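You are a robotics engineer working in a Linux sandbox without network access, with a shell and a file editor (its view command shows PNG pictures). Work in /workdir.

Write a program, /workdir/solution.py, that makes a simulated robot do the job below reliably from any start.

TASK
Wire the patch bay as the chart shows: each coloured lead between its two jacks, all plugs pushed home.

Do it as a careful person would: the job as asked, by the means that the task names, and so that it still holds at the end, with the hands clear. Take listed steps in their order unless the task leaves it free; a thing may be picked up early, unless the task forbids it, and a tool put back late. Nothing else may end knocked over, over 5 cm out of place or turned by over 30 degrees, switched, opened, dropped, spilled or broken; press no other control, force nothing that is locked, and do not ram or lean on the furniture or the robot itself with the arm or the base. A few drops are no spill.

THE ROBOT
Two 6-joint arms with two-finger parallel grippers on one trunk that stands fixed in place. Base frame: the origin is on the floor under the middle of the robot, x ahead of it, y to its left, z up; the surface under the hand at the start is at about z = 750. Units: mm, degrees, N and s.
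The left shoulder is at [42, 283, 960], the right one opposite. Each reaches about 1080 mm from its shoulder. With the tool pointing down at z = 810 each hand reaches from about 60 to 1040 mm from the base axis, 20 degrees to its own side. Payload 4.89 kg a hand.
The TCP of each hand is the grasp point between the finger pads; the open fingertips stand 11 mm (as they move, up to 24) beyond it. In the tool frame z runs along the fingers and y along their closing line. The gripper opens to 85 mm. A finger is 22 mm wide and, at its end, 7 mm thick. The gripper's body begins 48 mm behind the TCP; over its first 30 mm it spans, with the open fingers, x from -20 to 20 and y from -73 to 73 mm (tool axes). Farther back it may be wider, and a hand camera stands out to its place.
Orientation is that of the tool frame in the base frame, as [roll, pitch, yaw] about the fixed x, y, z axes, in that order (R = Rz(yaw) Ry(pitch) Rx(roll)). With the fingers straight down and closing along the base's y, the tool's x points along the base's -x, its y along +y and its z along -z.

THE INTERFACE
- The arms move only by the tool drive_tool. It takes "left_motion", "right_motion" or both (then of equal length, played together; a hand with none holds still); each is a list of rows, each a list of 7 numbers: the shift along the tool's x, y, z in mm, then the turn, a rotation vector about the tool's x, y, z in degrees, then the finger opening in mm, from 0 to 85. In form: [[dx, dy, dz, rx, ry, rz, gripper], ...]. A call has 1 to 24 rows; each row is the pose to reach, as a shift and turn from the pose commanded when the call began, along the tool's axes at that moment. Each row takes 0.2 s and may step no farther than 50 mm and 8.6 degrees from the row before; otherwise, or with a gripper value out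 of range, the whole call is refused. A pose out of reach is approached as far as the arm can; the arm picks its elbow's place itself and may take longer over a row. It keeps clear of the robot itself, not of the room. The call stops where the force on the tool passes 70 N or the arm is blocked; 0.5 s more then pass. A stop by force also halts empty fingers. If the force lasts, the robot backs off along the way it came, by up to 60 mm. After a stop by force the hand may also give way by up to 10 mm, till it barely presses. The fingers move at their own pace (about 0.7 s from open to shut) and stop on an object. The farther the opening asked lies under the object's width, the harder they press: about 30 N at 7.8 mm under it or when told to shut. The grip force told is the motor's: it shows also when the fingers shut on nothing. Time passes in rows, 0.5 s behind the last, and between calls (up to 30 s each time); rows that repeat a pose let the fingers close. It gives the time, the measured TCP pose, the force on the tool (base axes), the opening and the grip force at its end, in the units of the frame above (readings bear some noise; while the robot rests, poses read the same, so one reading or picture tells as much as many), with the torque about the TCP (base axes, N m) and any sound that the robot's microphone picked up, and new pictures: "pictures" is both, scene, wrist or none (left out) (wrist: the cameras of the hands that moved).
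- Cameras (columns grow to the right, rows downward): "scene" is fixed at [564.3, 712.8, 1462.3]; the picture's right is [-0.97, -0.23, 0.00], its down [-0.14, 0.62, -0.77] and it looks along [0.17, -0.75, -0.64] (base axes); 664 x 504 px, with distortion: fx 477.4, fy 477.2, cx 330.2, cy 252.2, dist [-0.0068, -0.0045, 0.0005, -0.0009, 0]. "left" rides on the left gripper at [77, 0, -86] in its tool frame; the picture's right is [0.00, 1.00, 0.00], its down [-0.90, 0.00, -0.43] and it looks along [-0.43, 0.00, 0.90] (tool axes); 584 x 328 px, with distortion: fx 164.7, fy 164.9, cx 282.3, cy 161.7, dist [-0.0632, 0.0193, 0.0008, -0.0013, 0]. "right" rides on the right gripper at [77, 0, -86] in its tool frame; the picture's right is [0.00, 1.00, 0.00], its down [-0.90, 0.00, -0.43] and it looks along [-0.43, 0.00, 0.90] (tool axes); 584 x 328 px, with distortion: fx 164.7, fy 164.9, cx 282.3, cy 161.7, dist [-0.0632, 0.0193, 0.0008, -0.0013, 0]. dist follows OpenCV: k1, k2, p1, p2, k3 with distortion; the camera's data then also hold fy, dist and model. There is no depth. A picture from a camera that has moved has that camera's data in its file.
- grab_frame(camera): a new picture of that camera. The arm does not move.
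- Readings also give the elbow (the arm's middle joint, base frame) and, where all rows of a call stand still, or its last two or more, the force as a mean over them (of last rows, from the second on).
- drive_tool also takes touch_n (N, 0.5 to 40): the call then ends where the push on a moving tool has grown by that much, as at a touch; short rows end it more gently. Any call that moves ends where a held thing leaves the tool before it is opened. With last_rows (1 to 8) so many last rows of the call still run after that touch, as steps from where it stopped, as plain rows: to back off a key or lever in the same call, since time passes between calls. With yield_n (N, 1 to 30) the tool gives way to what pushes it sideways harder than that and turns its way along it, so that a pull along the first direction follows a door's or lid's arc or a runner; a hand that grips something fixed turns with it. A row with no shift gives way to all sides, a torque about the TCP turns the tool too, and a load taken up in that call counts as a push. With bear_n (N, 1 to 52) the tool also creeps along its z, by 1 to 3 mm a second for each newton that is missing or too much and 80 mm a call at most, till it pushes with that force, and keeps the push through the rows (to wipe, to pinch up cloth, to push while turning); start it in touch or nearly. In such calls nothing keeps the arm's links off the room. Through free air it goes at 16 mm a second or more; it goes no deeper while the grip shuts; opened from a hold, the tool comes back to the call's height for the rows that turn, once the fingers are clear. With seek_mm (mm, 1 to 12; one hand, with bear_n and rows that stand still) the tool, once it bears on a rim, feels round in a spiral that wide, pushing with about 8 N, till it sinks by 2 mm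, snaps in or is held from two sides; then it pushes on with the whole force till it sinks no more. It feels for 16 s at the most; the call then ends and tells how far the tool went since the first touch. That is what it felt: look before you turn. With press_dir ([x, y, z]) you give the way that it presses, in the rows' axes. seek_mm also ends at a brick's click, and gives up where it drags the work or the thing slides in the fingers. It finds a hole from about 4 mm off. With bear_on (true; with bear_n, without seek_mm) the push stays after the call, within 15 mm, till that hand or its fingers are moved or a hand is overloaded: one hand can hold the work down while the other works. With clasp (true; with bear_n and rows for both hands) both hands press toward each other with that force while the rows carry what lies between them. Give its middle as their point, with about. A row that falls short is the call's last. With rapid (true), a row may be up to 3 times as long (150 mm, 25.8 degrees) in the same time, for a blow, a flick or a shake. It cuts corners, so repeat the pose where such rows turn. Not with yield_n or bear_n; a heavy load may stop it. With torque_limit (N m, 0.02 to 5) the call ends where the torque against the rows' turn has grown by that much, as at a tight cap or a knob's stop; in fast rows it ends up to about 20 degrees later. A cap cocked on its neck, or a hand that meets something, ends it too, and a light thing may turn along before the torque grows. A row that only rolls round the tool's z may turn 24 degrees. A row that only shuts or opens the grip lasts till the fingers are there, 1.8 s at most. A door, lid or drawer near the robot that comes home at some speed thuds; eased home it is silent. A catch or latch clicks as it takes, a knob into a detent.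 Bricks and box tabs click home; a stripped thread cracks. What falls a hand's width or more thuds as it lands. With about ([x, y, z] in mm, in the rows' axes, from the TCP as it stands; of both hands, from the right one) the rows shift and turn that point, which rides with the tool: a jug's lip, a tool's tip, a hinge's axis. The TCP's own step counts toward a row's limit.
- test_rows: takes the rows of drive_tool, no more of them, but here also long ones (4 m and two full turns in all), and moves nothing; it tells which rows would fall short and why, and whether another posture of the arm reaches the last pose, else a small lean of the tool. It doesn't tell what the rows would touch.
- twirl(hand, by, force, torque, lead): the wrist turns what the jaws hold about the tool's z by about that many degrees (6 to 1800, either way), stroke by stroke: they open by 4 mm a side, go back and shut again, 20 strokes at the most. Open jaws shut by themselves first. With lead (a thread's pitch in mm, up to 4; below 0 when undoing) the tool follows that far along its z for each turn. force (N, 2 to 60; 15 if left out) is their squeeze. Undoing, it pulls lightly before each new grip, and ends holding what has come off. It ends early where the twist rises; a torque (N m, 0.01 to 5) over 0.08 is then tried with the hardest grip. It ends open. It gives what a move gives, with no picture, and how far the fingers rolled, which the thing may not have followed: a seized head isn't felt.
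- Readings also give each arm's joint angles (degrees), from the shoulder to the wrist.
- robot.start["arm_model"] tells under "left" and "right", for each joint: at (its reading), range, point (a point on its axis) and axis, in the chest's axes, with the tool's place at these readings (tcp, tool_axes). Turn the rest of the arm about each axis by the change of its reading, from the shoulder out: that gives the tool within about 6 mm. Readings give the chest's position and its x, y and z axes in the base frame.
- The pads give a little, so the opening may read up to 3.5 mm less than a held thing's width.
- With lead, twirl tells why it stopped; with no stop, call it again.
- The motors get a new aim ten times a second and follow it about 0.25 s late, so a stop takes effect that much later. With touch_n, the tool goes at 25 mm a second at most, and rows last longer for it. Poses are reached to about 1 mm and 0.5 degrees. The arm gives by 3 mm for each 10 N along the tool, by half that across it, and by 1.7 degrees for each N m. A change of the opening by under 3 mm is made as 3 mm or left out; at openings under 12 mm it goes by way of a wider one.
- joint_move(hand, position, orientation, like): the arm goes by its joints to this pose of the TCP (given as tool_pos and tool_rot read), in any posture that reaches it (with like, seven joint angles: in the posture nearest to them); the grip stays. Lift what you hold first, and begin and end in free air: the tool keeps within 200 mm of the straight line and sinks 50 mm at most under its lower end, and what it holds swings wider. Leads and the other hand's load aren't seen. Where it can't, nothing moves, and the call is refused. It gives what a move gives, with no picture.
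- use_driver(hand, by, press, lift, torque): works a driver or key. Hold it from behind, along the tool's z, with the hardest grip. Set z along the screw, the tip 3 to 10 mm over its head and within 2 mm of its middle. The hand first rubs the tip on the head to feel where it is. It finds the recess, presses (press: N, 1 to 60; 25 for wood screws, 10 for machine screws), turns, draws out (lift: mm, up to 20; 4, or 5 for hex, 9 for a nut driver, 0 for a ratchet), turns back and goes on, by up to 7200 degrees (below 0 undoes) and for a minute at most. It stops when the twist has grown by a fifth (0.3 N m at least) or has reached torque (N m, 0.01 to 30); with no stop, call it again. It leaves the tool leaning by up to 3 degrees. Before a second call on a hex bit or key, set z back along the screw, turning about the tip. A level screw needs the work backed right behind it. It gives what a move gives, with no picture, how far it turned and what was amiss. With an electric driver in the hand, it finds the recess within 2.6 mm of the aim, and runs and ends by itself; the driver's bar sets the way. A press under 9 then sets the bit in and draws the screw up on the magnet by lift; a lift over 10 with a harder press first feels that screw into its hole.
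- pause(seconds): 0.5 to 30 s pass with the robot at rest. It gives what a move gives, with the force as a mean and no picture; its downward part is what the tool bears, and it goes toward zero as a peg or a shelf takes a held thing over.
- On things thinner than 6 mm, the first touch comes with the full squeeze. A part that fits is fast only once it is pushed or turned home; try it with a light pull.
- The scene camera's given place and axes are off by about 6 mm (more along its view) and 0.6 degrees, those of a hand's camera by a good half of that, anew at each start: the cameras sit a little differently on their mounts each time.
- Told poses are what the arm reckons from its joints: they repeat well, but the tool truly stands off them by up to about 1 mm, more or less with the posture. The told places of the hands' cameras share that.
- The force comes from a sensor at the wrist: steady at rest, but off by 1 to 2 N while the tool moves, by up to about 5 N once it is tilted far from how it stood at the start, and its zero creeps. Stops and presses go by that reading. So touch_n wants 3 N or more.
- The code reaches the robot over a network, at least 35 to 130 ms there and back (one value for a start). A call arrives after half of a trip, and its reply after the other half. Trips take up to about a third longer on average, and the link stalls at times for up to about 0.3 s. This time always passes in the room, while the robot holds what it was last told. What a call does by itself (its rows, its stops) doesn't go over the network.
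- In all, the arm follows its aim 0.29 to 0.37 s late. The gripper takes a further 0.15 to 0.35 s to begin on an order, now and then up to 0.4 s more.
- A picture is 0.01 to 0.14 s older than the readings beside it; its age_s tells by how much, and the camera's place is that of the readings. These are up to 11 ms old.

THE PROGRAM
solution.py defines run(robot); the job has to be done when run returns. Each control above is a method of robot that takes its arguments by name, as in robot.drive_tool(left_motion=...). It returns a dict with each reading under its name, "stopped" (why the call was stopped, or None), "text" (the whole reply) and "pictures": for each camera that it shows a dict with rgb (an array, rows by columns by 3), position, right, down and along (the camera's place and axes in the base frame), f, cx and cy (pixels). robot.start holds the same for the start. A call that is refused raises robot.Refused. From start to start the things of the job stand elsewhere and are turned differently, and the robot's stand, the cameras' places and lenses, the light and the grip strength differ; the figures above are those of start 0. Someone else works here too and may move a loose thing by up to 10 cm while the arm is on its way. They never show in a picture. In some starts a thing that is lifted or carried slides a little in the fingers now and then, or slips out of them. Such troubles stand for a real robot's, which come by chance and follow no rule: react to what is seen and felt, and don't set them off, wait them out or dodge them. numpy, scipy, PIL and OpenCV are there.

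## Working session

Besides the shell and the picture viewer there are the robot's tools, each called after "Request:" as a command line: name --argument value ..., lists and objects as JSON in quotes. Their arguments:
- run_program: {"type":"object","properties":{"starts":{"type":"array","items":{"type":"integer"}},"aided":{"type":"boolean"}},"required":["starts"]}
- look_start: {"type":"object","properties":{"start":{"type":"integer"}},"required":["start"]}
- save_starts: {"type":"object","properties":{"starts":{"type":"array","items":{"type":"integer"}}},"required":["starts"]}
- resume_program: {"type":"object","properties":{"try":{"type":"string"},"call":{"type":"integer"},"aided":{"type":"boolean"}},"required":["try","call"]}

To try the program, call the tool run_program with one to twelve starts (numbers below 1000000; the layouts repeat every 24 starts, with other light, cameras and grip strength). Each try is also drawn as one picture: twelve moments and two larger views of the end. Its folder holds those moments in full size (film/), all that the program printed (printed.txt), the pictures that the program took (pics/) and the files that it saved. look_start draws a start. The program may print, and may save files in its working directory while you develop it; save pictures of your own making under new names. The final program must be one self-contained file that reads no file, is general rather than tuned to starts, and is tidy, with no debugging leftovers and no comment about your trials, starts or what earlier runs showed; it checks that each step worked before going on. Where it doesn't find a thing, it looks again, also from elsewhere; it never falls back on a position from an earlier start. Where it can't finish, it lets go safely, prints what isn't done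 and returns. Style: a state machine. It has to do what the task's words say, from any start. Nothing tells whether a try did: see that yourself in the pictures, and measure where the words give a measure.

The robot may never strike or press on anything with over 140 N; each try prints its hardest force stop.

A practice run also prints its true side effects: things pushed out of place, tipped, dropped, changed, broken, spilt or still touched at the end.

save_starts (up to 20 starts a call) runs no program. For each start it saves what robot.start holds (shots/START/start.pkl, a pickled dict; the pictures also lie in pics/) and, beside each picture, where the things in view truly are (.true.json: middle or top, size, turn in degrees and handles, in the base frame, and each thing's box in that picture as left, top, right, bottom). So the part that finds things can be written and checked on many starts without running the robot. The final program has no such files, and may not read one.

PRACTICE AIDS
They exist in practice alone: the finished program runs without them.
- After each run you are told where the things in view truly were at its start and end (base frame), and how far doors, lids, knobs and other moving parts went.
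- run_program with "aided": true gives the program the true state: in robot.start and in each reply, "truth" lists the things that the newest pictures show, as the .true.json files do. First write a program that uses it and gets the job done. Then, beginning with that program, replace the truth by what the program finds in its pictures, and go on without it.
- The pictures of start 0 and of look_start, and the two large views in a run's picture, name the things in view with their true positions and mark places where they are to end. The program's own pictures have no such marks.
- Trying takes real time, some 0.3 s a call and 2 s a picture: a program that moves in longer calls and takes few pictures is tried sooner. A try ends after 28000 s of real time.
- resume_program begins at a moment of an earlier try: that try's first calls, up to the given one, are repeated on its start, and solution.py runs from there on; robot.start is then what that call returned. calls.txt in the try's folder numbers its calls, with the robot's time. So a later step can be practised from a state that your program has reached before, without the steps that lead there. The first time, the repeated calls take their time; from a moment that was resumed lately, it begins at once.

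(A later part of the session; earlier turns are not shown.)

View /workdir/tmp/v.png

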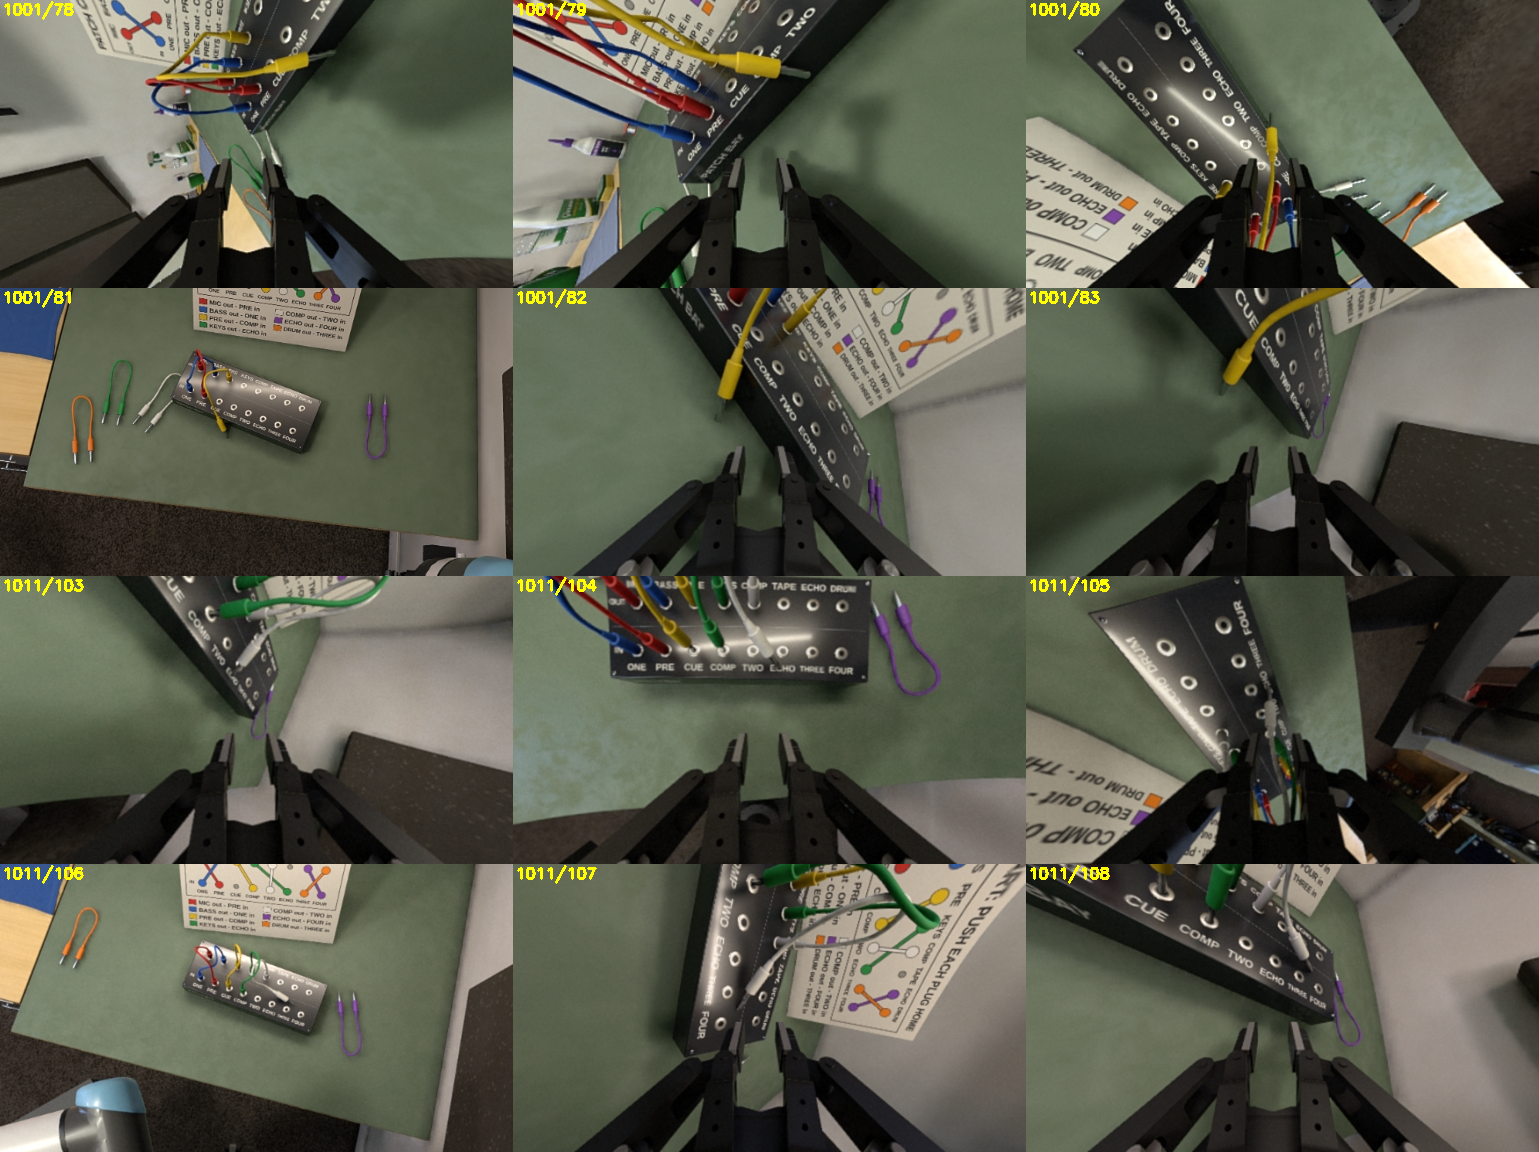

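Request:
run_program --starts '[1012,1013,1014,1015,1016,1017,1018,1019,1020,1021,1022,1023]' --aided true

```text
start 1012: the program ran to its end; ended at 2735 s after 1202 calls; force stops 0; side effects: none; picture: runs/038_start1012/film.png
truly, at the start (base frame, mm): red lead middle [630.0, 243.0, 762.0]; red plug middle [663.0, 330.0, 757.0], turned 148.0 degrees; red plug middle [697.0, 309.0, 757.0], turned 148.0 degrees; blue lead middle [695.0, -524.0, 762.0]; blue plug middle [788.0, -519.0, 757.0], turned 81.0 degrees; blue plug middle [783.0, -558.0, 757.0], turned 81.0 degrees; yellow lead middle [859.0, -411.0, 762.0]; yellow plug middle [952.0, -414.0, 757.0], turned 77.0 degrees; yellow plug middle [943.0, -453.0, 757.0], turned 77.0 degrees; green lead middle [882.0, 301.0, 761.0]; green plug middle [790.0, 285.0, 757.0], turned -91.0 degrees; green plug middle [790.0, 325.0, 757.0], turned -91.0 degrees; white lead middle [831.0, 229.0, 761.0]; white plug middle [750.0, 183.0, 757.0], turned -71.0 degrees; white plug middle [736.0, 221.0, 757.0], turned -71.0 degrees; purple lead middle [617.0, -357.0, 762.0]
truly, at the end (base frame, mm): red lead middle [826.0, 62.0, 900.0]; red plug middle [795.0, 38.0, 809.0], turned -26.0 degrees; red plug middle [851.0, 88.0, 809.0], turned -99.0 degrees; blue lead middle [820.0, 58.0, 897.0]; blue plug middle [857.0, 49.0, 809.0], turned 83.0 degrees; blue plug middle [788.0, 77.0, 809.0], turned 86.0 degrees; yellow lead middle [840.0, -21.0, 900.0]; yellow plug middle [864.0, 9.0, 809.0], turned 72.0 degrees; yellow plug middle [808.0, -41.0, 809.0], turned 70.0 degrees; green lead middle [856.0, -78.0, 898.0]; green plug middle [871.0, -30.0, 809.0], turned 86.0 degrees; green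 plug middle [821.0, -120.0, 809.0], turned 93.0 degrees; white lead middle [849.0, -81.0, 900.0]; white plug middle [877.0, -70.0, 809.0], turned 79.0 degrees; white plug middle [814.0, -80.0, 809.0], turned 94.0 degrees; purple lead middle [867.0, -180.0, 900.0]

start 1013: the program ran to its end; ended at 2509 s after 1121 calls; force stops 0; side effects: none; picture: runs/038_start1013/film.png
truly, at the start (base frame, mm): red lead middle [782.0, 111.0, 762.0]; red plug middle [726.0, 184.0, 757.0], turned -154.0 degrees; red plug middle [761.0, 202.0, 757.0], turned -154.0 degrees; blue lead middle [846.0, -563.0, 762.0]; blue plug middle [926.0, -514.0, 757.0], turned 109.0 degrees; blue plug middle [940.0, -552.0, 757.0], turned 109.0 degrees; yellow lead middle [694.0, -426.0, 762.0]; yellow plug middle [786.0, -433.0, 757.0], turned 74.0 degrees; yellow plug middle [776.0, -471.0, 757.0], turned 74.0 degrees; green lead middle [932.0, 302.0, 762.0]; green plug middle [840.0, 285.0, 757.0], turned -91.0 degrees; green plug middle [840.0, 325.0, 757.0], turned -91.0 degrees; white lead middle [940.0, 183.0, 762.0]; white plug middle [864.0, 130.0, 757.0], turned -66.0 degrees; white plug middle [847.0, 166.0, 757.0], turned -66.0 degrees; purple lead middle [874.0, -388.0, 762.0]
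truly, at the end (base frame, mm): red lead middle [858.0, 9.0, 899.0]; red plug middle [875.0, 41.0, 809.0], turned 69.0 degrees; red plug middle [825.0, -15.0, 809.0], turned 109.0 degrees; blue lead middle [848.0, 13.0, 899.0]; blue plug middle [887.0, 3.0, 809.0], turned 58.0 degrees; blue plug middle [814.0, 23.0, 809.0], turned 52.0 degrees; yellow lead middle [876.0, -68.0, 900.0]; yellow plug middle [898.0, -36.0, 809.0], turned 65.0 degrees; yellow plug middle [847.0, -92.0, 809.0], turned 68.0 degrees; green lead middle [889.0, -122.0, 899.0]; green plug middle [909.0, -74.0, 809.0], turned 80.0 degrees; green plug middle [869.0, -169.0, 809.0], turned 95.0 degrees; white lead middle [897.0, -131.0, 899.0]; white plug middle [920.0, -113.0, 809.0], turned 61.0 degrees; white plug middle [858.0, -130.0, 809.0], turned 75.0 degrees; purple lead middle [924.0, -224.0, 900.0]

start 1014: the program ran to its end; ended at 2899 s after 1198 calls; force stops 0; side effects: none; picture: runs/038_start1014/film.png
truly, at the start (base frame, mm): red lead middle [681.0, 189.0, 762.0]; red plug middle [665.0, 281.0, 757.0], turned 178.0 degrees; red plug middle [705.0, 280.0, 757.0], turned 178.0 degrees; blue lead middle [841.0, -404.0, 755.0]; blue plug middle [930.0, -372.0, 757.0], turned 96.0 degrees; blue plug middle [936.0, -411.0, 757.0], turned 97.0 degrees; yellow lead middle [783.0, -453.0, 761.0]; yellow plug middle [874.0, -473.0, 757.0], turned 66.0 degrees; yellow plug middle [849.0, -523.0, 757.0], turned 57.0 degrees; green lead middle [882.0, 352.0, 762.0]; green plug middle [790.0, 335.0, 757.0], turned -91.0 degrees; green plug middle [790.0, 375.0, 757.0], turned -91.0 degrees; white lead middle [899.0, 266.0, 762.0]; white plug middle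 [809.0, 243.0, 757.0], turned -87.0 degrees; white plug middle [806.0, 283.0, 757.0], turned -87.0 degrees; purple lead middle [748.0, -340.0, 762.0]
truly, at the end (base frame, mm): red lead middle [811.0, 90.0, 899.0]; red plug middle [832.0, 120.0, 809.0], turned 67.0 degrees; red plug middle [776.0, 69.0, 809.0], turned 101.0 degrees; blue lead middle [804.0, 103.0, 899.0]; blue plug middle [839.0, 81.0, 809.0], turned 93.0 degrees; blue plug middle [769.0, 108.0, 809.0], turned 114.0 degrees; yellow lead middle [823.0, 12.0, 900.0]; yellow plug middle [847.0, 42.0, 809.0], turned 77.0 degrees; yellow plug middle [791.0, -9.0, 809.0], turned 66.0 degrees; green lead middle [839.0, -46.0, 898.0]; green plug middle [854.0, 2.0, 809.0], turned 74.0 degrees; green plug middle [806.0, -88.0, 809.0], turned 91.0 degrees; white lead middle [831.0, -49.0, 900.0]; white plug middle [861.0, -37.0, 809.0], turned 77.0 degrees; white plug middle [799.0, -49.0, 809.0], turned 80.0 degrees; purple lead middle [855.0, -148.0, 900.0]

start 1015: the program ran to its end; ended at 2466 s after 1100 calls; force stops 0; side effects: none; picture: runs/038_start1015/film.png
truly, at the start (base frame, mm): red lead middle [750.0, 134.0, 762.0]; red plug middle [713.0, 219.0, 757.0], turned -168.0 degrees; red plug middle [752.0, 228.0, 757.0], turned -167.0 degrees; blue lead middle [910.0, -480.0, 755.0]; blue plug middle [986.0, -425.0, 757.0], turned 112.0 degrees; blue plug middle [1004.0, -462.0, 757.0], turned 113.0 degrees; yellow lead middle [828.0, -504.0, 760.0]; yellow plug middle [915.0, -537.0, 757.0], turned 62.0 degrees; yellow plug middle [885.0, -583.0, 759.0], turned 37.0 degrees; green lead middle [938.0, 305.0, 763.0]; green plug middle [843.0, 286.0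, 757.0], turned -91.0 degrees; green plug middle [855.0, 357.0, 757.0], turned -106.0 degrees; white lead middle [911.0, 194.0, 762.0]; white plug middle [819.0, 182.0, 757.0], turned -94.0 degrees; white plug middle [821.0, 222.0, 757.0], turned -93.0 degrees; purple lead middle [679.0, -302.0, 762.0]
truly, at the end (base frame, mm): red lead middle [864.0, 38.0, 899.0]; red plug middle [883.0, 69.0, 809.0], turned 66.0 degrees; red plug middle [829.0, 17.0, 809.0], turned 105.0 degrees; blue lead middle [858.0, 48.0, 900.0]; blue plug middle [891.0, 30.0, 809.0], turned 85.0 degrees; blue plug middle [821.0, 56.0, 809.0], turned 96.0 degrees; yellow lead middle [878.0, -40.0, 900.0]; yellow plug middle [899.0, -9.0, 809.0], turned 74.0 degrees; yellow plug middle [845.0, -61.0, 809.0], turned 85.0 degrees; green lead middle [894.0, -98.0, 898.0]; green plug middle [908.0, -48.0, 809.0], turned 71.0 degrees; green plug middle [861.0, -139.0, 809.0], turned 78.0 degrees; white lead middle [887.0, -100.0, 900.0]; white plug middle [916.0, -87.0, 809.0], turned 72.0 degrees; white plug middle [853.0, -100.0, 809.0], turned 84.0 degrees; purple lead middle [909.0, -197.0, 900.0]

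start 1016: the program ran to its end; ended at 2570 s after 1137 calls; force stops 0; side effects: none; picture: runs/038_start1016/film.png
truly, at the start (base frame, mm): red lead middle [596.0, 72.0, 762.0]; red plug middle [609.0, 164.0, 757.0], turned 161.0 degrees; red plug middle [647.0, 152.0, 757.0], turned 161.0 degrees; blue lead middle [868.0, -486.0, 762.0]; blue plug middle [952.0, -524.0, 757.0], turned 55.0 degrees; blue plug middle [930.0, -557.0, 757.0], turned 55.0 degrees; yellow lead middle [879.0, -455.0, 761.0]; yellow plug middle [961.0, -411.0, 757.0], turned 107.0 degrees; yellow plug middle [973.0, -449.0, 757.0], turned 108.0 degrees; green lead middle [882.0, 303.0, 762.0]; green plug middle [790.0, 285.0, 757.0], turned -91.0 degrees; green plug middle [790.0, 325.0, 757.0], turned -91.0 degrees; white lead middle [944.0, 237.0, 762.0]; white plug middle [881.0, 168.0, 757.0], turned -54.0 degrees; white plug middle [857.0, 201.0, 757.0], turned -54.0 degrees; purple lead middle [700.0, -352.0, 762.0]
truly, at the end (base frame, mm): red lead middle [879.0, 20.0, 900.0]; red plug middle [911.0, 28.0, 809.0], turned 54.0 degrees; red plug middle [838.0, 8.0, 809.0], turned 152.0 degrees; blue lead middle [877.0, 5.0, 895.0]; blue plug middle [900.0, -11.0, 809.0], turned 60.0 degrees; blue plug middle [850.0, 46.0, 809.0], turned 75.0 degrees; yellow lead middle [855.0, -64.0, 900.0]; yellow plug middle [888.0, -49.0, 809.0], turned 46.0 degrees; yellow plug middle [815.0, -68.0, 809.0], turned 51.0 degrees; green lead middle [840.0, -123.0, 898.0]; green plug middle [876.0, -87.0, 809.0], turned 52.0 degrees; green plug middle [792.0, -145.0, 809.0], turned 67.0 degrees; white lead middle [832.0, -122.0, 900.0]; white plug middle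 [864.0, -125.0, 809.0], turned 46.0 degrees; white plug middle [803.0, -107.0, 809.0], turned 47.0 degrees; purple lead middle [807.0, -220.0, 900.0]

start 1017: the program ran to its end; ended at 2578 s after 1164 calls; force stops 0; side effects: none; picture: runs/038_start1017/film.png
truly, at the start (base frame, mm): red lead middle [682.0, 97.0, 762.0]; red plug middle [667.0, 189.0, 757.0], turned 177.0 degrees; red plug middle [707.0, 188.0, 757.0], turned 177.0 degrees; blue lead middle [734.0, -500.0, 762.0]; blue plug middle [824.0, -524.0, 757.0], turned 64.0 degrees; blue plug middle [807.0, -560.0, 757.0], turned 64.0 degrees; yellow lead middle [826.0, -475.0, 762.0]; yellow plug middle [918.0, -464.0, 757.0], turned 86.0 degrees; yellow plug middle [916.0, -504.0, 757.0], turned 86.0 degrees; green lead middle [932.0, 302.0, 762.0]; green plug middle [840.0, 285.0, 757.0], turned -91.0 degrees; green plug middle [840.0, 325.0, 757.0], turned -91.0 degrees; white lead middle [981.0, 167.0, 762.0]; white plug middle [902.0, 119.0, 757.0], turned -70.0 degrees; white plug middle [888.0, 156.0, 757.0], turned -70.0 degrees; purple lead middle [754.0, -375.0, 762.0]
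truly, at the end (base frame, mm): red lead middle [868.0, 2.0, 899.0]; red plug middle [891.0, 31.0, 809.0], turned 63.0 degrees; red plug middle [831.0, -14.0, 809.0], turned 101.0 degrees; blue lead middle [860.0, 1.0, 898.0]; blue plug middle [894.0, -9.0, 809.0], turned 69.0 degrees; blue plug middle [827.0, 25.0, 809.0], turned 72.0 degrees; yellow lead middle [873.0, -75.0, 900.0]; yellow plug middle [898.0, -49.0, 809.0], turned 82.0 degrees; yellow plug middle [837.0, -94.0, 809.0], turned 75.0 degrees; green lead middle [874.0, -132.0, 899.0]; green plug middle [901.0, -89.0, 809.0], turned 74.0 degrees; green plug middle [844.0, -174.0, 809.0], turned 97.0 degrees; white lead middle [880.0, -142.0, 899.0]; white plug middle [904.0, -129.0, 809.0], turned 63.0 degrees; white plug middle [841.0, -134.0, 809.0], turned 80.0 degrees; purple lead middle [886.0, -238.0, 900.0]

start 1018: the program ran to its end; ended at 2812 s after 1204 calls; force stops 0; side effects: none; picture: runs/038_start1018/film.png
truly, at the start (base frame, mm): red lead middle [634.0, 230.0, 762.0]; red plug middle [671.0, 315.0, 757.0], turned 145.0 degrees; red plug middle [704.0, 293.0, 757.0], turned 145.0 degrees; blue lead middle [703.0, -617.0, 762.0]; blue plug middle [784.0, -572.0, 757.0], turned 107.0 degrees; blue plug middle [796.0, -610.0, 757.0], turned 107.0 degrees; yellow lead middle [797.0, -501.0, 762.0]; yellow plug middle [889.0, -489.0, 757.0], turned 86.0 degrees; yellow plug middle [887.0, -529.0, 757.0], turned 86.0 degrees; green lead middle [882.0, 253.0, 762.0]; green plug middle [790.0, 235.0, 757.0], turned -91.0 degrees; green plug middle [790.0, 275.0, 757.0], turned -91.0 degrees; white lead middle [988.0, 152.0, 762.0]; white plug middle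 [898.0, 130.0, 757.0], turned -88.0 degrees; white plug middle [896.0, 170.0, 757.0], turned -88.0 degrees; purple lead middle [785.0, -355.0, 762.0]
truly, at the end (base frame, mm): red lead middle [835.0, 7.0, 899.0]; red plug middle [806.0, -20.0, 809.0], turned -23.0 degrees; red plug middle [864.0, 28.0, 809.0], turned -98.0 degrees; blue lead middle [829.0, 4.0, 898.0]; blue plug middle [870.0, -11.0, 809.0], turned 74.0 degrees; blue plug middle [801.0, 20.0, 809.0], turned 42.0 degrees; yellow lead middle [850.0, -80.0, 900.0]; yellow plug middle [875.0, -51.0, 809.0], turned 69.0 degrees; yellow plug middle [817.0, -99.0, 809.0], turned 73.0 degrees; green lead middle [863.0, -138.0, 898.0]; green plug middle [880.0, -91.0, 809.0], turned 82.0 degrees; green plug middle [828.0, -178.0, 809.0], turned 86.0 degrees; white lead middle [854.0, -141.0, 900.0]; white plug middle [886.0, -130.0, 809.0], turned 64.0 degrees; white plug middle [822.0, -138.0, 809.0], turned 71.0 degrees; purple lead middle [872.0, -240.0, 900.0]

start 1019: the program ran to its end; ended at 3577 s after 1479 calls; force stops 0; side effects: none; picture: runs/038_start1019/film.png
truly, at the start (base frame, mm): red lead middle [699.0, 181.0, 762.0]; red plug middle [698.0, 274.0, 757.0], turned 168.0 degrees; red plug middle [737.0, 266.0, 757.0], turned 169.0 degrees; blue lead middle [673.0, -566.0, 762.0]; blue plug middle [755.0, -521.0, 757.0], turned 106.0 degrees; blue plug middle [767.0, -559.0, 757.0], turned 107.0 degrees; yellow lead middle [872.0, -494.0, 762.0]; yellow plug middle [963.0, -473.0, 757.0], turned 91.0 degrees; yellow plug middle [964.0, -513.0, 757.0], turned 91.0 degrees; green lead middle [932.0, 302.0, 762.0]; green plug middle [840.0, 285.0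, 757.0], turned -91.0 degrees; green plug middle [840.0, 325.0, 757.0], turned -91.0 degrees; white lead middle [982.0, 212.0, 762.0]; white plug middle [889.0, 198.0, 757.0], turned -93.0 degrees; white plug middle [891.0, 238.0, 757.0], turned -93.0 degrees; purple lead middle [799.0, -348.0, 762.0]
truly, at the end (base frame, mm): red lead middle [842.0, 23.0, 900.0]; red plug middle [861.0, 54.0, 809.0], turned 82.0 degrees; red plug middle [813.0, -4.0, 809.0], turned 123.0 degrees; blue lead middle [833.0, 31.0, 899.0]; blue plug middle [874.0, 16.0, 809.0], turned 63.0 degrees; blue plug middle [800.0, 34.0, 809.0], turned 14.0 degrees; yellow lead middle [855.0, -47.0, 898.0]; yellow plug middle [887.0, -22.0, 809.0], turned 63.0 degrees; yellow plug middle [838.0, -80.0, 809.0], turned 80.0 degrees; green lead middle [891.0, -110.0, 898.0]; green plug middle [899.0, -60.0, 809.0], turned 76.0 degrees; green plug middle [864.0, -156.0, 809.0], turned 102.0 degrees; white lead middle [883.0, -114.0, 900.0]; white plug middle [912.0, -98.0, 809.0], turned 63.0 degrees; white plug middle [851.0, -118.0, 809.0], turned 74.0 degrees; purple lead middle [920.0, -209.0, 900.0]

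start 1020: the program ran to its end; ended at 2562 s after 1148 calls; force stops 0; side effects: none; picture: runs/038_start1020/film.png
truly, at the start (base frame, mm): red lead middle [622.0, 89.0, 762.0]; red plug middle [645.0, 179.0, 757.0], turned 154.0 degrees; red plug middle [681.0, 162.0, 757.0], turned 154.0 degrees; blue lead middle [847.0, -494.0, 762.0]; blue plug middle [940.0, -487.0, 757.0], turned 83.0 degrees; blue plug middle [936.0, -526.0, 757.0], turned 83.0 degrees; yellow lead middle [655.0, -484.0, 762.0]; yellow plug middle [748.0, -483.0, 757.0], turned 79.0 degrees; yellow plug middle [741.0, -522.0, 757.0], turned 79.0 degrees; green lead middle [790.0, 276.0, 762.0]; green plug middle [699.0, 261.0, 757.0], turned -92.0 degrees; green plug middle [699.0, 301.0, 757.0], turned -92.0 degrees; white lead middle [964.0, 157.0, 762.0]; white plug middle [874.0, 136.0, 757.0], turned -88.0 degrees; white plug middle [872.0, 176.0, 757.0], turned -88.0 degrees; purple lead middle [698.0, -344.0, 762.0]
truly, at the end (base frame, mm): red lead middle [890.0, 16.0, 900.0]; red plug middle [923.0, 27.0, 809.0], turned 59.0 degrees; red plug middle [853.0, -1.0, 809.0], turned 150.0 degrees; blue lead middle [889.0, 0.0, 895.0]; blue plug middle [916.0, -12.0, 809.0], turned 64.0 degrees; blue plug middle [860.0, 38.0, 809.0], turned 65.0 degrees; yellow lead middle [878.0, -72.0, 900.0]; yellow plug middle [909.0, -52.0, 809.0], turned 61.0 degrees; yellow plug middle [839.0, -80.0, 809.0], turned 73.0 degrees; green lead middle [871.0, -131.0, 898.0]; green plug middle [902.0, -91.0, 809.0], turned 67.0 degrees; green plug middle [825.0, -158.0, 809.0], turned 67.0 degrees; white lead middle [864.0, -131.0, 900.0]; white plug middle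 [895.0, -131.0, 809.0], turned 64.0 degrees; white plug middle [832.0, -119.0, 809.0], turned 70.0 degrees; purple lead middle [849.0, -230.0, 900.0]

start 1021: the program ran to its end; ended at 2429 s after 1071 calls; force stops 4, the hardest at 95 N; side effects: none; picture: runs/038_start1021/film.png
truly, at the start (base frame, mm): red lead middle [680.0, 76.0, 762.0]; red plug middle [675.0, 169.0, 757.0], turned 171.0 degrees; red plug middle [715.0, 163.0, 757.0], turned 171.0 degrees; blue lead middle [732.0, -495.0, 758.0]; blue plug middle [829.0, -499.0, 762.0], turned 70.0 degrees; blue plug middle [801.0, -566.0, 760.0], turned 43.0 degrees; yellow lead middle [843.0, -509.0, 755.0]; yellow plug middle [925.0, -463.0, 757.0], turned -66.0 degrees; yellow plug middle [937.0, -501.0, 757.0], turned -64.0 degrees; green lead middle [932.0, 303.0, 762.0]; green plug middle [840.0, 285.0, 757.0], turned -91.0 degrees; green plug middle [840.0, 325.0, 757.0], turned -91.0 degrees; white lead middle [1019.0, 115.0, 758.0]; white plug middle [931.0, 147.0, 757.0], turned -125.0 degrees; white plug middle [951.0, 181.0, 757.0], turned -94.0 degrees; purple lead middle [797.0, -322.0, 762.0]
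truly, at the end (base frame, mm): red lead middle [841.0, 5.0, 899.0]; red plug middle [859.0, 36.0, 809.0], turned 70.0 degrees; red plug middle [807.0, -18.0, 809.0], turned 117.0 degrees; blue lead middle [832.0, 2.0, 899.0]; blue plug middle [869.0, -2.0, 809.0], turned 65.0 degrees; blue plug middle [797.0, 21.0, 809.0], turned 60.0 degrees; yellow lead middle [851.0, -64.0, 900.0]; yellow plug middle [878.0, -41.0, 809.0], turned 92.0 degrees; yellow plug middle [826.0, -95.0, 809.0], turned 90.0 degrees; green lead middle [871.0, -128.0, 899.0]; green plug middle [888.0, -80.0, 809.0], turned 65.0 degrees; green plug middle [845.0, -173.0, 809.0], turned 75.0 degrees; white lead middle [1032.0, -50.0, 921.0]; white plug middle [1055.0, -133.0, 895.0], turned 122.0 degrees; white plug middle [922.0, -16.0, 885.0], turned -115.0 degrees; purple lead middle [896.0, -229.0, 900.0]
Setback with the white lead: the white lead is caught under the chart
Setback with the white lead: stopped in row 10 (left hand): the force on the tool passed its limit at 70 N (the readings are from after the stop); the commanded pose is now the measured one
Setback with the white lead: stopped in row 9 (left hand): the force on the tool passed its limit at 72 N (the readings are from after the stop); the commanded pose is now the measured one
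Setback with the white lead: stopped in row 13 (left hand): the force on the tool passed its limit at 95 N (the readings are from after the stop); the commanded pose is now the measured one
Setback with the white lead: stopped in row 9 (left hand): the force on the tool passed its limit at 83 N (the readings are from after the stop); the commanded pose is now the measured one
Setback with the white lead: the white lead is not where it was
Setback with the white lead: the arm fell short
Setback with the white lead: the cord is not where it was
Setback with the white lead: the white lead is not where it was
Not done: the white plug in OUT jack 5.
Not done: the white plug in IN jack 5.

start 1022: the program ran to its end; ended at 2810 s after 1304 calls; force stops 0; side effects: none; picture: runs/038_start1022/film.png
truly, at the start (base frame, mm): red lead middle [644.0, 108.0, 762.0]; red plug middle [643.0, 201.0, 757.0], turned 169.0 degrees; red plug middle [682.0, 194.0, 757.0], turned 169.0 degrees; blue lead middle [875.0, -563.0, 762.0]; blue plug middle [967.0, -580.0, 757.0], turned 67.0 degrees; blue plug middle [952.0, -617.0, 757.0], turned 68.0 degrees; yellow lead middle [700.0, -507.0, 762.0]; yellow plug middle [791.0, -490.0, 757.0], turned 89.0 degrees; yellow plug middle [792.0, -530.0, 757.0], turned 89.0 degrees; green lead middle [882.0, 253.0, 762.0]; green plug middle [790.0, 235.0, 757.0], turned -91.0 degrees; green plug middle [790.0, 275.0, 757.0], turned -91.0 degrees; white lead middle [872.0, 140.0, 762.0]; white plug middle [779.0, 131.0, 757.0], turned -95.0 degrees; white plug middle [782.0, 170.0, 757.0], turned -95.0 degrees; purple lead middle [628.0, -338.0, 762.0]
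truly, at the end (base frame, mm): red lead middle [834.0, 4.0, 900.0]; red plug middle [865.0, 23.0, 809.0], turned 64.0 degrees; red plug middle [805.0, -21.0, 809.0], turned 161.0 degrees; blue lead middle [840.0, -9.0, 897.0]; blue plug middle [869.0, -17.0, 809.0], turned 62.0 degrees; blue plug middle [802.0, 18.0, 809.0], turned 73.0 degrees; yellow lead middle [832.0, -68.0, 895.0]; yellow plug middle [872.0, -57.0, 809.0], turned 77.0 degrees; yellow plug middle [810.0, -101.0, 809.0], turned 89.0 degrees; green lead middle [854.0, -142.0, 898.0]; green plug middle [874.0, -97.0, 809.0], turned 85.0 degrees; green plug middle [817.0, -181.0, 809.0], turned 88.0 degrees; white lead middle [847.0, -145.0, 900.0]; white plug middle [877.0, -136.0, 809.0], turned 79.0 degrees; white plug middle [814.0, -141.0, 809.0], turned 96.0 degrees; purple lead middle [859.0, -245.0, 900.0]

start 1023: the program ran to its end; ended at 2522 s after 1121 calls; force stops 0; side effects: none; picture: runs/038_start1023/film.png
truly, at the start (base frame, mm): red lead middle [691.0, 167.0, 754.0]; red plug middle [683.0, 260.0, 757.0], turned 172.0 degrees; red plug middle [723.0, 256.0, 757.0], turned 174.0 degrees; blue lead middle [696.0, -539.0, 761.0]; blue plug middle [786.0, -517.0, 757.0], turned 97.0 degrees; blue plug middle [789.0, -557.0, 757.0], turned 93.0 degrees; yellow lead middle [796.0, -515.0, 757.0]; yellow plug middle [876.0, -465.0, 757.0], turned 109.0 degrees; yellow plug middle [890.0, -502.0, 757.0], turned 110.0 degrees; green lead middle [882.0, 302.0, 762.0]; green plug middle [790.0, 285.0, 757.0], turned -91.0 degrees; green plug middle [790.0, 325.0, 757.0], turned -91.0 degrees; white lead middle [827.0, 105.0, 758.0]; white plug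 middle [739.0, 139.0, 757.0], turned -130.0 degrees; white plug middle [761.0, 173.0, 757.0], turned -123.0 degrees; purple lead middle [622.0, -376.0, 762.0]
truly, at the end (base frame, mm): red lead middle [837.0, 25.0, 896.0]; red plug middle [869.0, 29.0, 809.0], turned 88.0 degrees; red plug middle [802.0, -5.0, 809.0], turned 84.0 degrees; blue lead middle [839.0, 15.0, 898.0]; blue plug middle [866.0, -11.0, 809.0], turned 96.0 degrees; blue plug middle [806.0, 34.0, 809.0], turned 82.0 degrees; yellow lead middle [827.0, -66.0, 900.0]; yellow plug middle [862.0, -51.0, 809.0], turned 94.0 degrees; yellow plug middle [795.0, -85.0, 809.0], turned 83.0 degrees; green lead middle [830.0, -132.0, 898.0]; green plug middle [859.0, -91.0, 809.0], turned 67.0 degrees; green plug middle [788.0, -164.0, 809.0], turned 76.0 degrees; white lead middle [823.0, -128.0, 901.0]; white plug middle [855.0, -130.0, 809.0], turned 82.0 degrees; white plug middle [792.0, -125.0, 809.0], turned 72.0 degrees; purple lead middle [819.0, -235.0, 900.0]
```

```bash
cd /workdir; tmp/sb 038; grep -n "STATE find_lead white" runs/038_start1021/log.txt | head -3; L=$(grep -n "STATE find_lead white" runs/038_start1021/log.txt | sed -n 2p | cut -d: -f1); sed -n "$L,\$p" runs/038_start1021/log.txt | grep -v "look_at\|tare\|fixtures: bay" | cut -c1-190 | head -90
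```

```text
038_start1012 snaps 14 2735.1 s END real 3339
    bring_first red: tug stopped in row 24 (l [0.8 0.3 0.4] [ 0.3 -0. p21
    bring_first blue: tug stopped in row 24 (r [-0.7 -0.4 -1. ] [-1.   p47
    bring_first blue: tug stopped in row 14 (r [ 0.  -0.5 -0.8] [-0.2  p47
    bring_first yellow: tug stopped in row 24 (r [-1.3  0.3 -0.2] [-0.1  p77
    bring_first yellow: tug stopped in row 18 (r [-0.2  0.2  0.5] [-0.6  p77
    bring_first green: tug stopped in row 17 (r [ 0.  -0.4  0.1] [-0.4  p97
    bring_first purple: tug stopped in row 17 (r [-0.1  0.5  0.9] [-0.6  p151
    bring_first purple: tug stopped in row 12 (r [-0.5  0.5  0.4] [-1.3  p151
    bring_first orange: tug stopped in row 24 (r [-1.   0.   0.2] [-0.5  p171
038_start1013 snaps 14 2509.2 s END real 3137
038_start1014 snaps 14 2898.7 s END real 3386
038_start1015 snaps 14 2466.3 s END real 2814
038_start1016 snaps 14 2569.8 s END real 3010
038_start1017 snaps 14 2578.1 s END real 3148
038_start1018 snaps 14 2812.4 s END real 3521
038_start1019 snaps 15 3576.8 s END real 4058
    unplug blue: sound ['heard: pop'] p66
    shift_second blue: tug stopped in row 16 (l [-0.8  0.4  0.1] [-0.6  p83
    bring_second blue: tug stopped in row 16 (l [ 0.2 -0.1  0.1] [-0.4  p104
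038_start1020 snaps 14 2561.9 s END real 3335
038_start1021 snaps 12 2428.6 s END real 2787
    find_lead white: white lead is caught under chart p113
    move_lead white: STOPPED stopped in row 10 (left hand): force on  p183
    move_lead white: stopped in row 10 (left hand): force on tool pas p183
    recover white: STOPPED stopped in row 9 (left hand): force on t p184
    recover white: stopped in row 9 (left hand): force on tool pass p184
    recover white: STOPPED stopped in row 13 (left hand): force on  p185
    recover white: stopped in row 13 (left hand): force on tool pas p185
    recover white: STOPPED stopped in row 9 (left hand): force on t p186
    recover white: stopped in row 9 (left hand): force on tool pass p186
    find_lead white: white lead is not where it was p189
    choose_lead white: arm fell short p189
    move_lead white: cord is not where it was p197
    find_lead white: white lead is not where it was p201
038_start1022 snaps 14 2810.2 s END real 3335
038_start1023 snaps 14 2522.3 s END real 3173
499:[1153.0 c497 p102] STATE find_lead white
522:[1227.3 c523 p110] STATE find_lead white
941:[2167.2 c952 p178] STATE find_lead white
[1227.3 c523 p110] STATE find_lead white
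[1227.3 c523 p110]     route  left [0, 1] [(0.7, 0.1)]
[1229.0 c525 p111]     route  left [0, 1] [(1.0, 0.1)]
[1232.9 c527 p112]     route  left [0, 12, 1] [(0.8, 0.1), (0.2, 0.1)]
[1236.7 c529 p113] SETBACK the white lead is caught under the chart
[1236.7 c529 p113] STATE recover white
[1236.7 c529 p113] STATE choose_lead white
[1236.7 c529 p113]     route  left [0, 1] [(3.0, 0.1)]
[1242.8 c531 p114]    fixtures: chart [1040.  -51.  750.] -85.9 0.738
[1242.8 c531 p114] STATE find_lead purple
[1242.8 c531 p114]     route  right [0, 1] [(1.5, 0.1)]
[1246.7 c533 p115]     route  right [0, 1] [(1.7, 0.1)]
[1252.3 c535 p116]     route  right [0, 1] [(0.7, 0.1)]
[1255.4 c537 p117] STATE plan_lead purple
[1255.4 c537 p117]   direct 1000.0 least 0.6 2 plugs None
[1255.4 c537 p117]   move 1.7
[1255.4 c537 p117] STATE move_lead purple
[1255.4 c537 p117]   grasp purple right plug 72 True 0.2 [ 873. -358.  757.] to [ 761. -292.  757.] 105
[1255.4 c537 p117]     route  right [0, 1] [(1.6, 0.1)]
[1261.9 c539 p118]    last look [0.  0.1 0. ] 0.2 0.97 1.0 | -
[1269.1 c543 p118]    width 13.6 39.7 [-0.1 -0.3  0.6] [ 0.7  0.3 -1.8]
[1270.6 c544 p118]     route  right [0, 2, 36, 1] [(4.5, 0.4), (0.2, 0.1), (1.4, 0.2)]
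[1307.7 c552 p119] STATE find_lead purple
[1307.7 c552 p119]     route  right [0, 1] [(0.3, 0.1)]
[1310.2 c554 p120]     route  right [0, 1] [(0.6, 0.1)]
[1313.2 c556 p121]     route  right [0, 1] [(1.4, 0.1)]
[1318.3 c558 p122] STATE plan_lead purple
[1318.3 c558 p122]   direct 7.1 least 0.6 2 plugs ('right', 45.0, 1.9, -90, (5.255805653819561, 240.0))
[1318.3 c558 p122] STATE take_first purple
[1318.3 c558 p122]     route  right [0, 36, 1] [(0.5, 0.1), (1.0, 0.1)]
[1323.8 c560 p123]    last look [-0.1 -0.1  0. ] 0.0 0.91 1.0 | -
[1330.6 c564 p123]    width 13.6 39.6 [-0.2  0.8 -0. ] [ 0.5 -1.2  2. ]
[1332.2 c565 p123] STATE bring_first purple
[1332.2 c565 p123]     route  right [0, 2, 1] [(4.2, 0.4), (1.7, 0.1)]
[1355.2 c570 p124]    in hand -
[1355.2 c570 p124]    bay 6 [0.5 0.  0. ] -0.19
[1355.2 c571 p125]    hanging [-41.  23. -57.] [-90.   1.   2.] 0.92 0.82 -
[1355.2 c571 p125]    side -99 8.0 (0, 6) -41.0 drop 57
[1355.2 c571 p125] STATE hover purple
[1355.2 c571 p125]    landing plan (1, 5) 0.0 0
[1355.2 c571 p125]     route  right [0, 1] [(0.4, 0.1)]
[1357.3 c572 p125] STATE land_second purple
[1358.9 c574 p126]    in hand -
[1358.9 c574 p126]    bay 7 [-0.   0.7  0. ] -0.01
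[1358.9 c575 p127]    hanging [-42.  22. -57.] [-87.    2.    0.5] 0.86 0.8 -
[1358.9 c575 p127]    landing [-39. -64.   0.] (1, 5) True 0
[1399.6 c584 p128]    in hand -
[1399.6 c584 p128]    bay 3 [ 0.6 -0.4  0. ] -0.16
[1399.6 c584 p128]    dropped in 0.86 0.79
[1399.6 c584 p128] STATE seat_plug purple
[1402.2 c586 p128]       seat [-0.3  8.9  8.3] F [ 1.3 -0.4  0. ] 
[1405.3 c588 p128]       seat [ 0.6  9.6 -0.1] F [-1.2 -0.2  3.2] 
[1406.4 c589 p128]       seat [ 0.6  9.9 -0.1] F [ 0.2 -2.5  5. ] 
[1407.5 c590 p128]       seat [ 0.5  9.9 -0.2] F [-0.6 -0.9  4.8] 
[1407.5 c590 p128]      peck 9.5 90 0.2
[1408.6 c591 p128]       seat [0.1 8.9 1.5] F [-0.6  0.   0.1] 
[1412.5 c595 p128]       seat [ 0.8 -0.2  3.3] F [-1.2  0.   1. ] 
[1415.7 c597 p128]       seat [ -1.3  -0.1 -10.4] F [0.4 1.1 2.8] 
[1416.8 c598 p128]       seat [ -1.3  -0.  -10.8] F [-1.1 -0.5  3.6] 
[1418.0 c599 p128]       seat [ -1.4  -0.2 -10.8] F [-0.3  0.4  4.4] 
[1419.1 c600 p128]       seat [ -1.3  -0.2 -10.9] F [-0.1  0.4  3.9] 
[1419.1 c600 p128]      peck 0.0 300 10.9
[1420.2 c601 p128]       seat [ -1.4  -0.  -15. ] F [-0.1 -0.2  2.2] 
[1421.3 c602 p128]       seat [ -1.5  -0.  -17.3] F [ 0.5 -0.1  3.7] 
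[1422.4 c603 p128]       seat [ -1.5   0.1 -18.1] F [ 0.5 -0.5  6.6] 
[1423.5 c604 p128]       seat [ -1.4  -0.2 -18.8] F [-0.3 -0.5  9.3] 
[1424.6 c605 p128]       seat [ -1.4  -0.1 -18.9] F [ 0.3 -0.9 10.8] 
[1425.8 c606 p128]       seat [ -1.2  -0.  -19.8] F [ 0.5 -2.3 14.2] 
[1426.9 c607 p128]       seat [ -1.4   0.1 -26.5] F [ 0.4 -0.9  8.8] 
[1428.0 c608 p128]     sound ['heard: snap']
[1428.0 c608 p128]       seat [ -1.3  -0.  -28.7] F [-2.1  1.1  8.5] 
[1429.1 c609 p128]       seat [ -1.3   0.1 -29.8] F [ 0.1 -1.3 13. ] 
[1430.2 c610 p128]       seat [ -1.5   0.2 -29.8] F [ 0.6 -2.2 15.9] 
[1431.3 c611 p128]       seat [ -1.7   0.4 -29.8] F [-0.4  0.8 19.1] 
[1432.5 c612 p128]       seat [ -1.6   0.3 -29.9] F [-0.6 -0.9 12.4] 
[1438.3 c615 p129] STATE choose_lead purple
[1438.3 c615 p129]     route  right [0, 11, 1] [(1.0, 0.4), (1.4, 0.1)]
[1460.3 c619 p130]    fixtures: chart [1040.  -51.  750.] -85.9 0.737
[1460.3 c619 p130] STATE stow_second purple
[1460.3 c619 p130]     route  left [0, 28, 1] [(3.2, 0.1), (0.8, 0.1)]
[1469.5 c622 p131]    bay 5 [1.  1.2 0. ] 0.29
[1469.5 c622 p131]     route  left [0, 1] [(1.8, 0.6)]
[1472.6 c624 p132]    bay 12 [0.3 0.1 0. ] -0.15
[1472.6 c624 p132]    second [[-40.0, -61.0, 20.0, 0.84, [-0.03, -0.04]], [-40.0, -61.0, 21.0, 0.67, [0.1, -0.52]], [-41.0, -59.0, 19.0, 0.67, [0.18, -0.58]]]
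[1472.6 c624 p132]       -
[1472.6 c624 p132]     route  left [0, 1] [(1.4, 0.2)]
[1476.8 c626 p133]    bay 16 [0.1 0.1 0. ] -0.03
[1476.8 c626 p133]    second [[-40.0, -61.0, 20.0, 0.87, [-0.01, -0.08]], [-40.0, -61.0, 19.0, 0.87, [-0.01, -0.08]], [-41.0, -59.0, 19.0, 0.54, [0.18, -0.56]]]
[1476.8 c626 p133]       -
[1476.8 c626 p133]    standing yellow 0.55 [ 0.4 -0.1  1.8] absence 0.0 TRUE along 0.1 off [-0.2 -2.2 -0. ] ang 3.8
```

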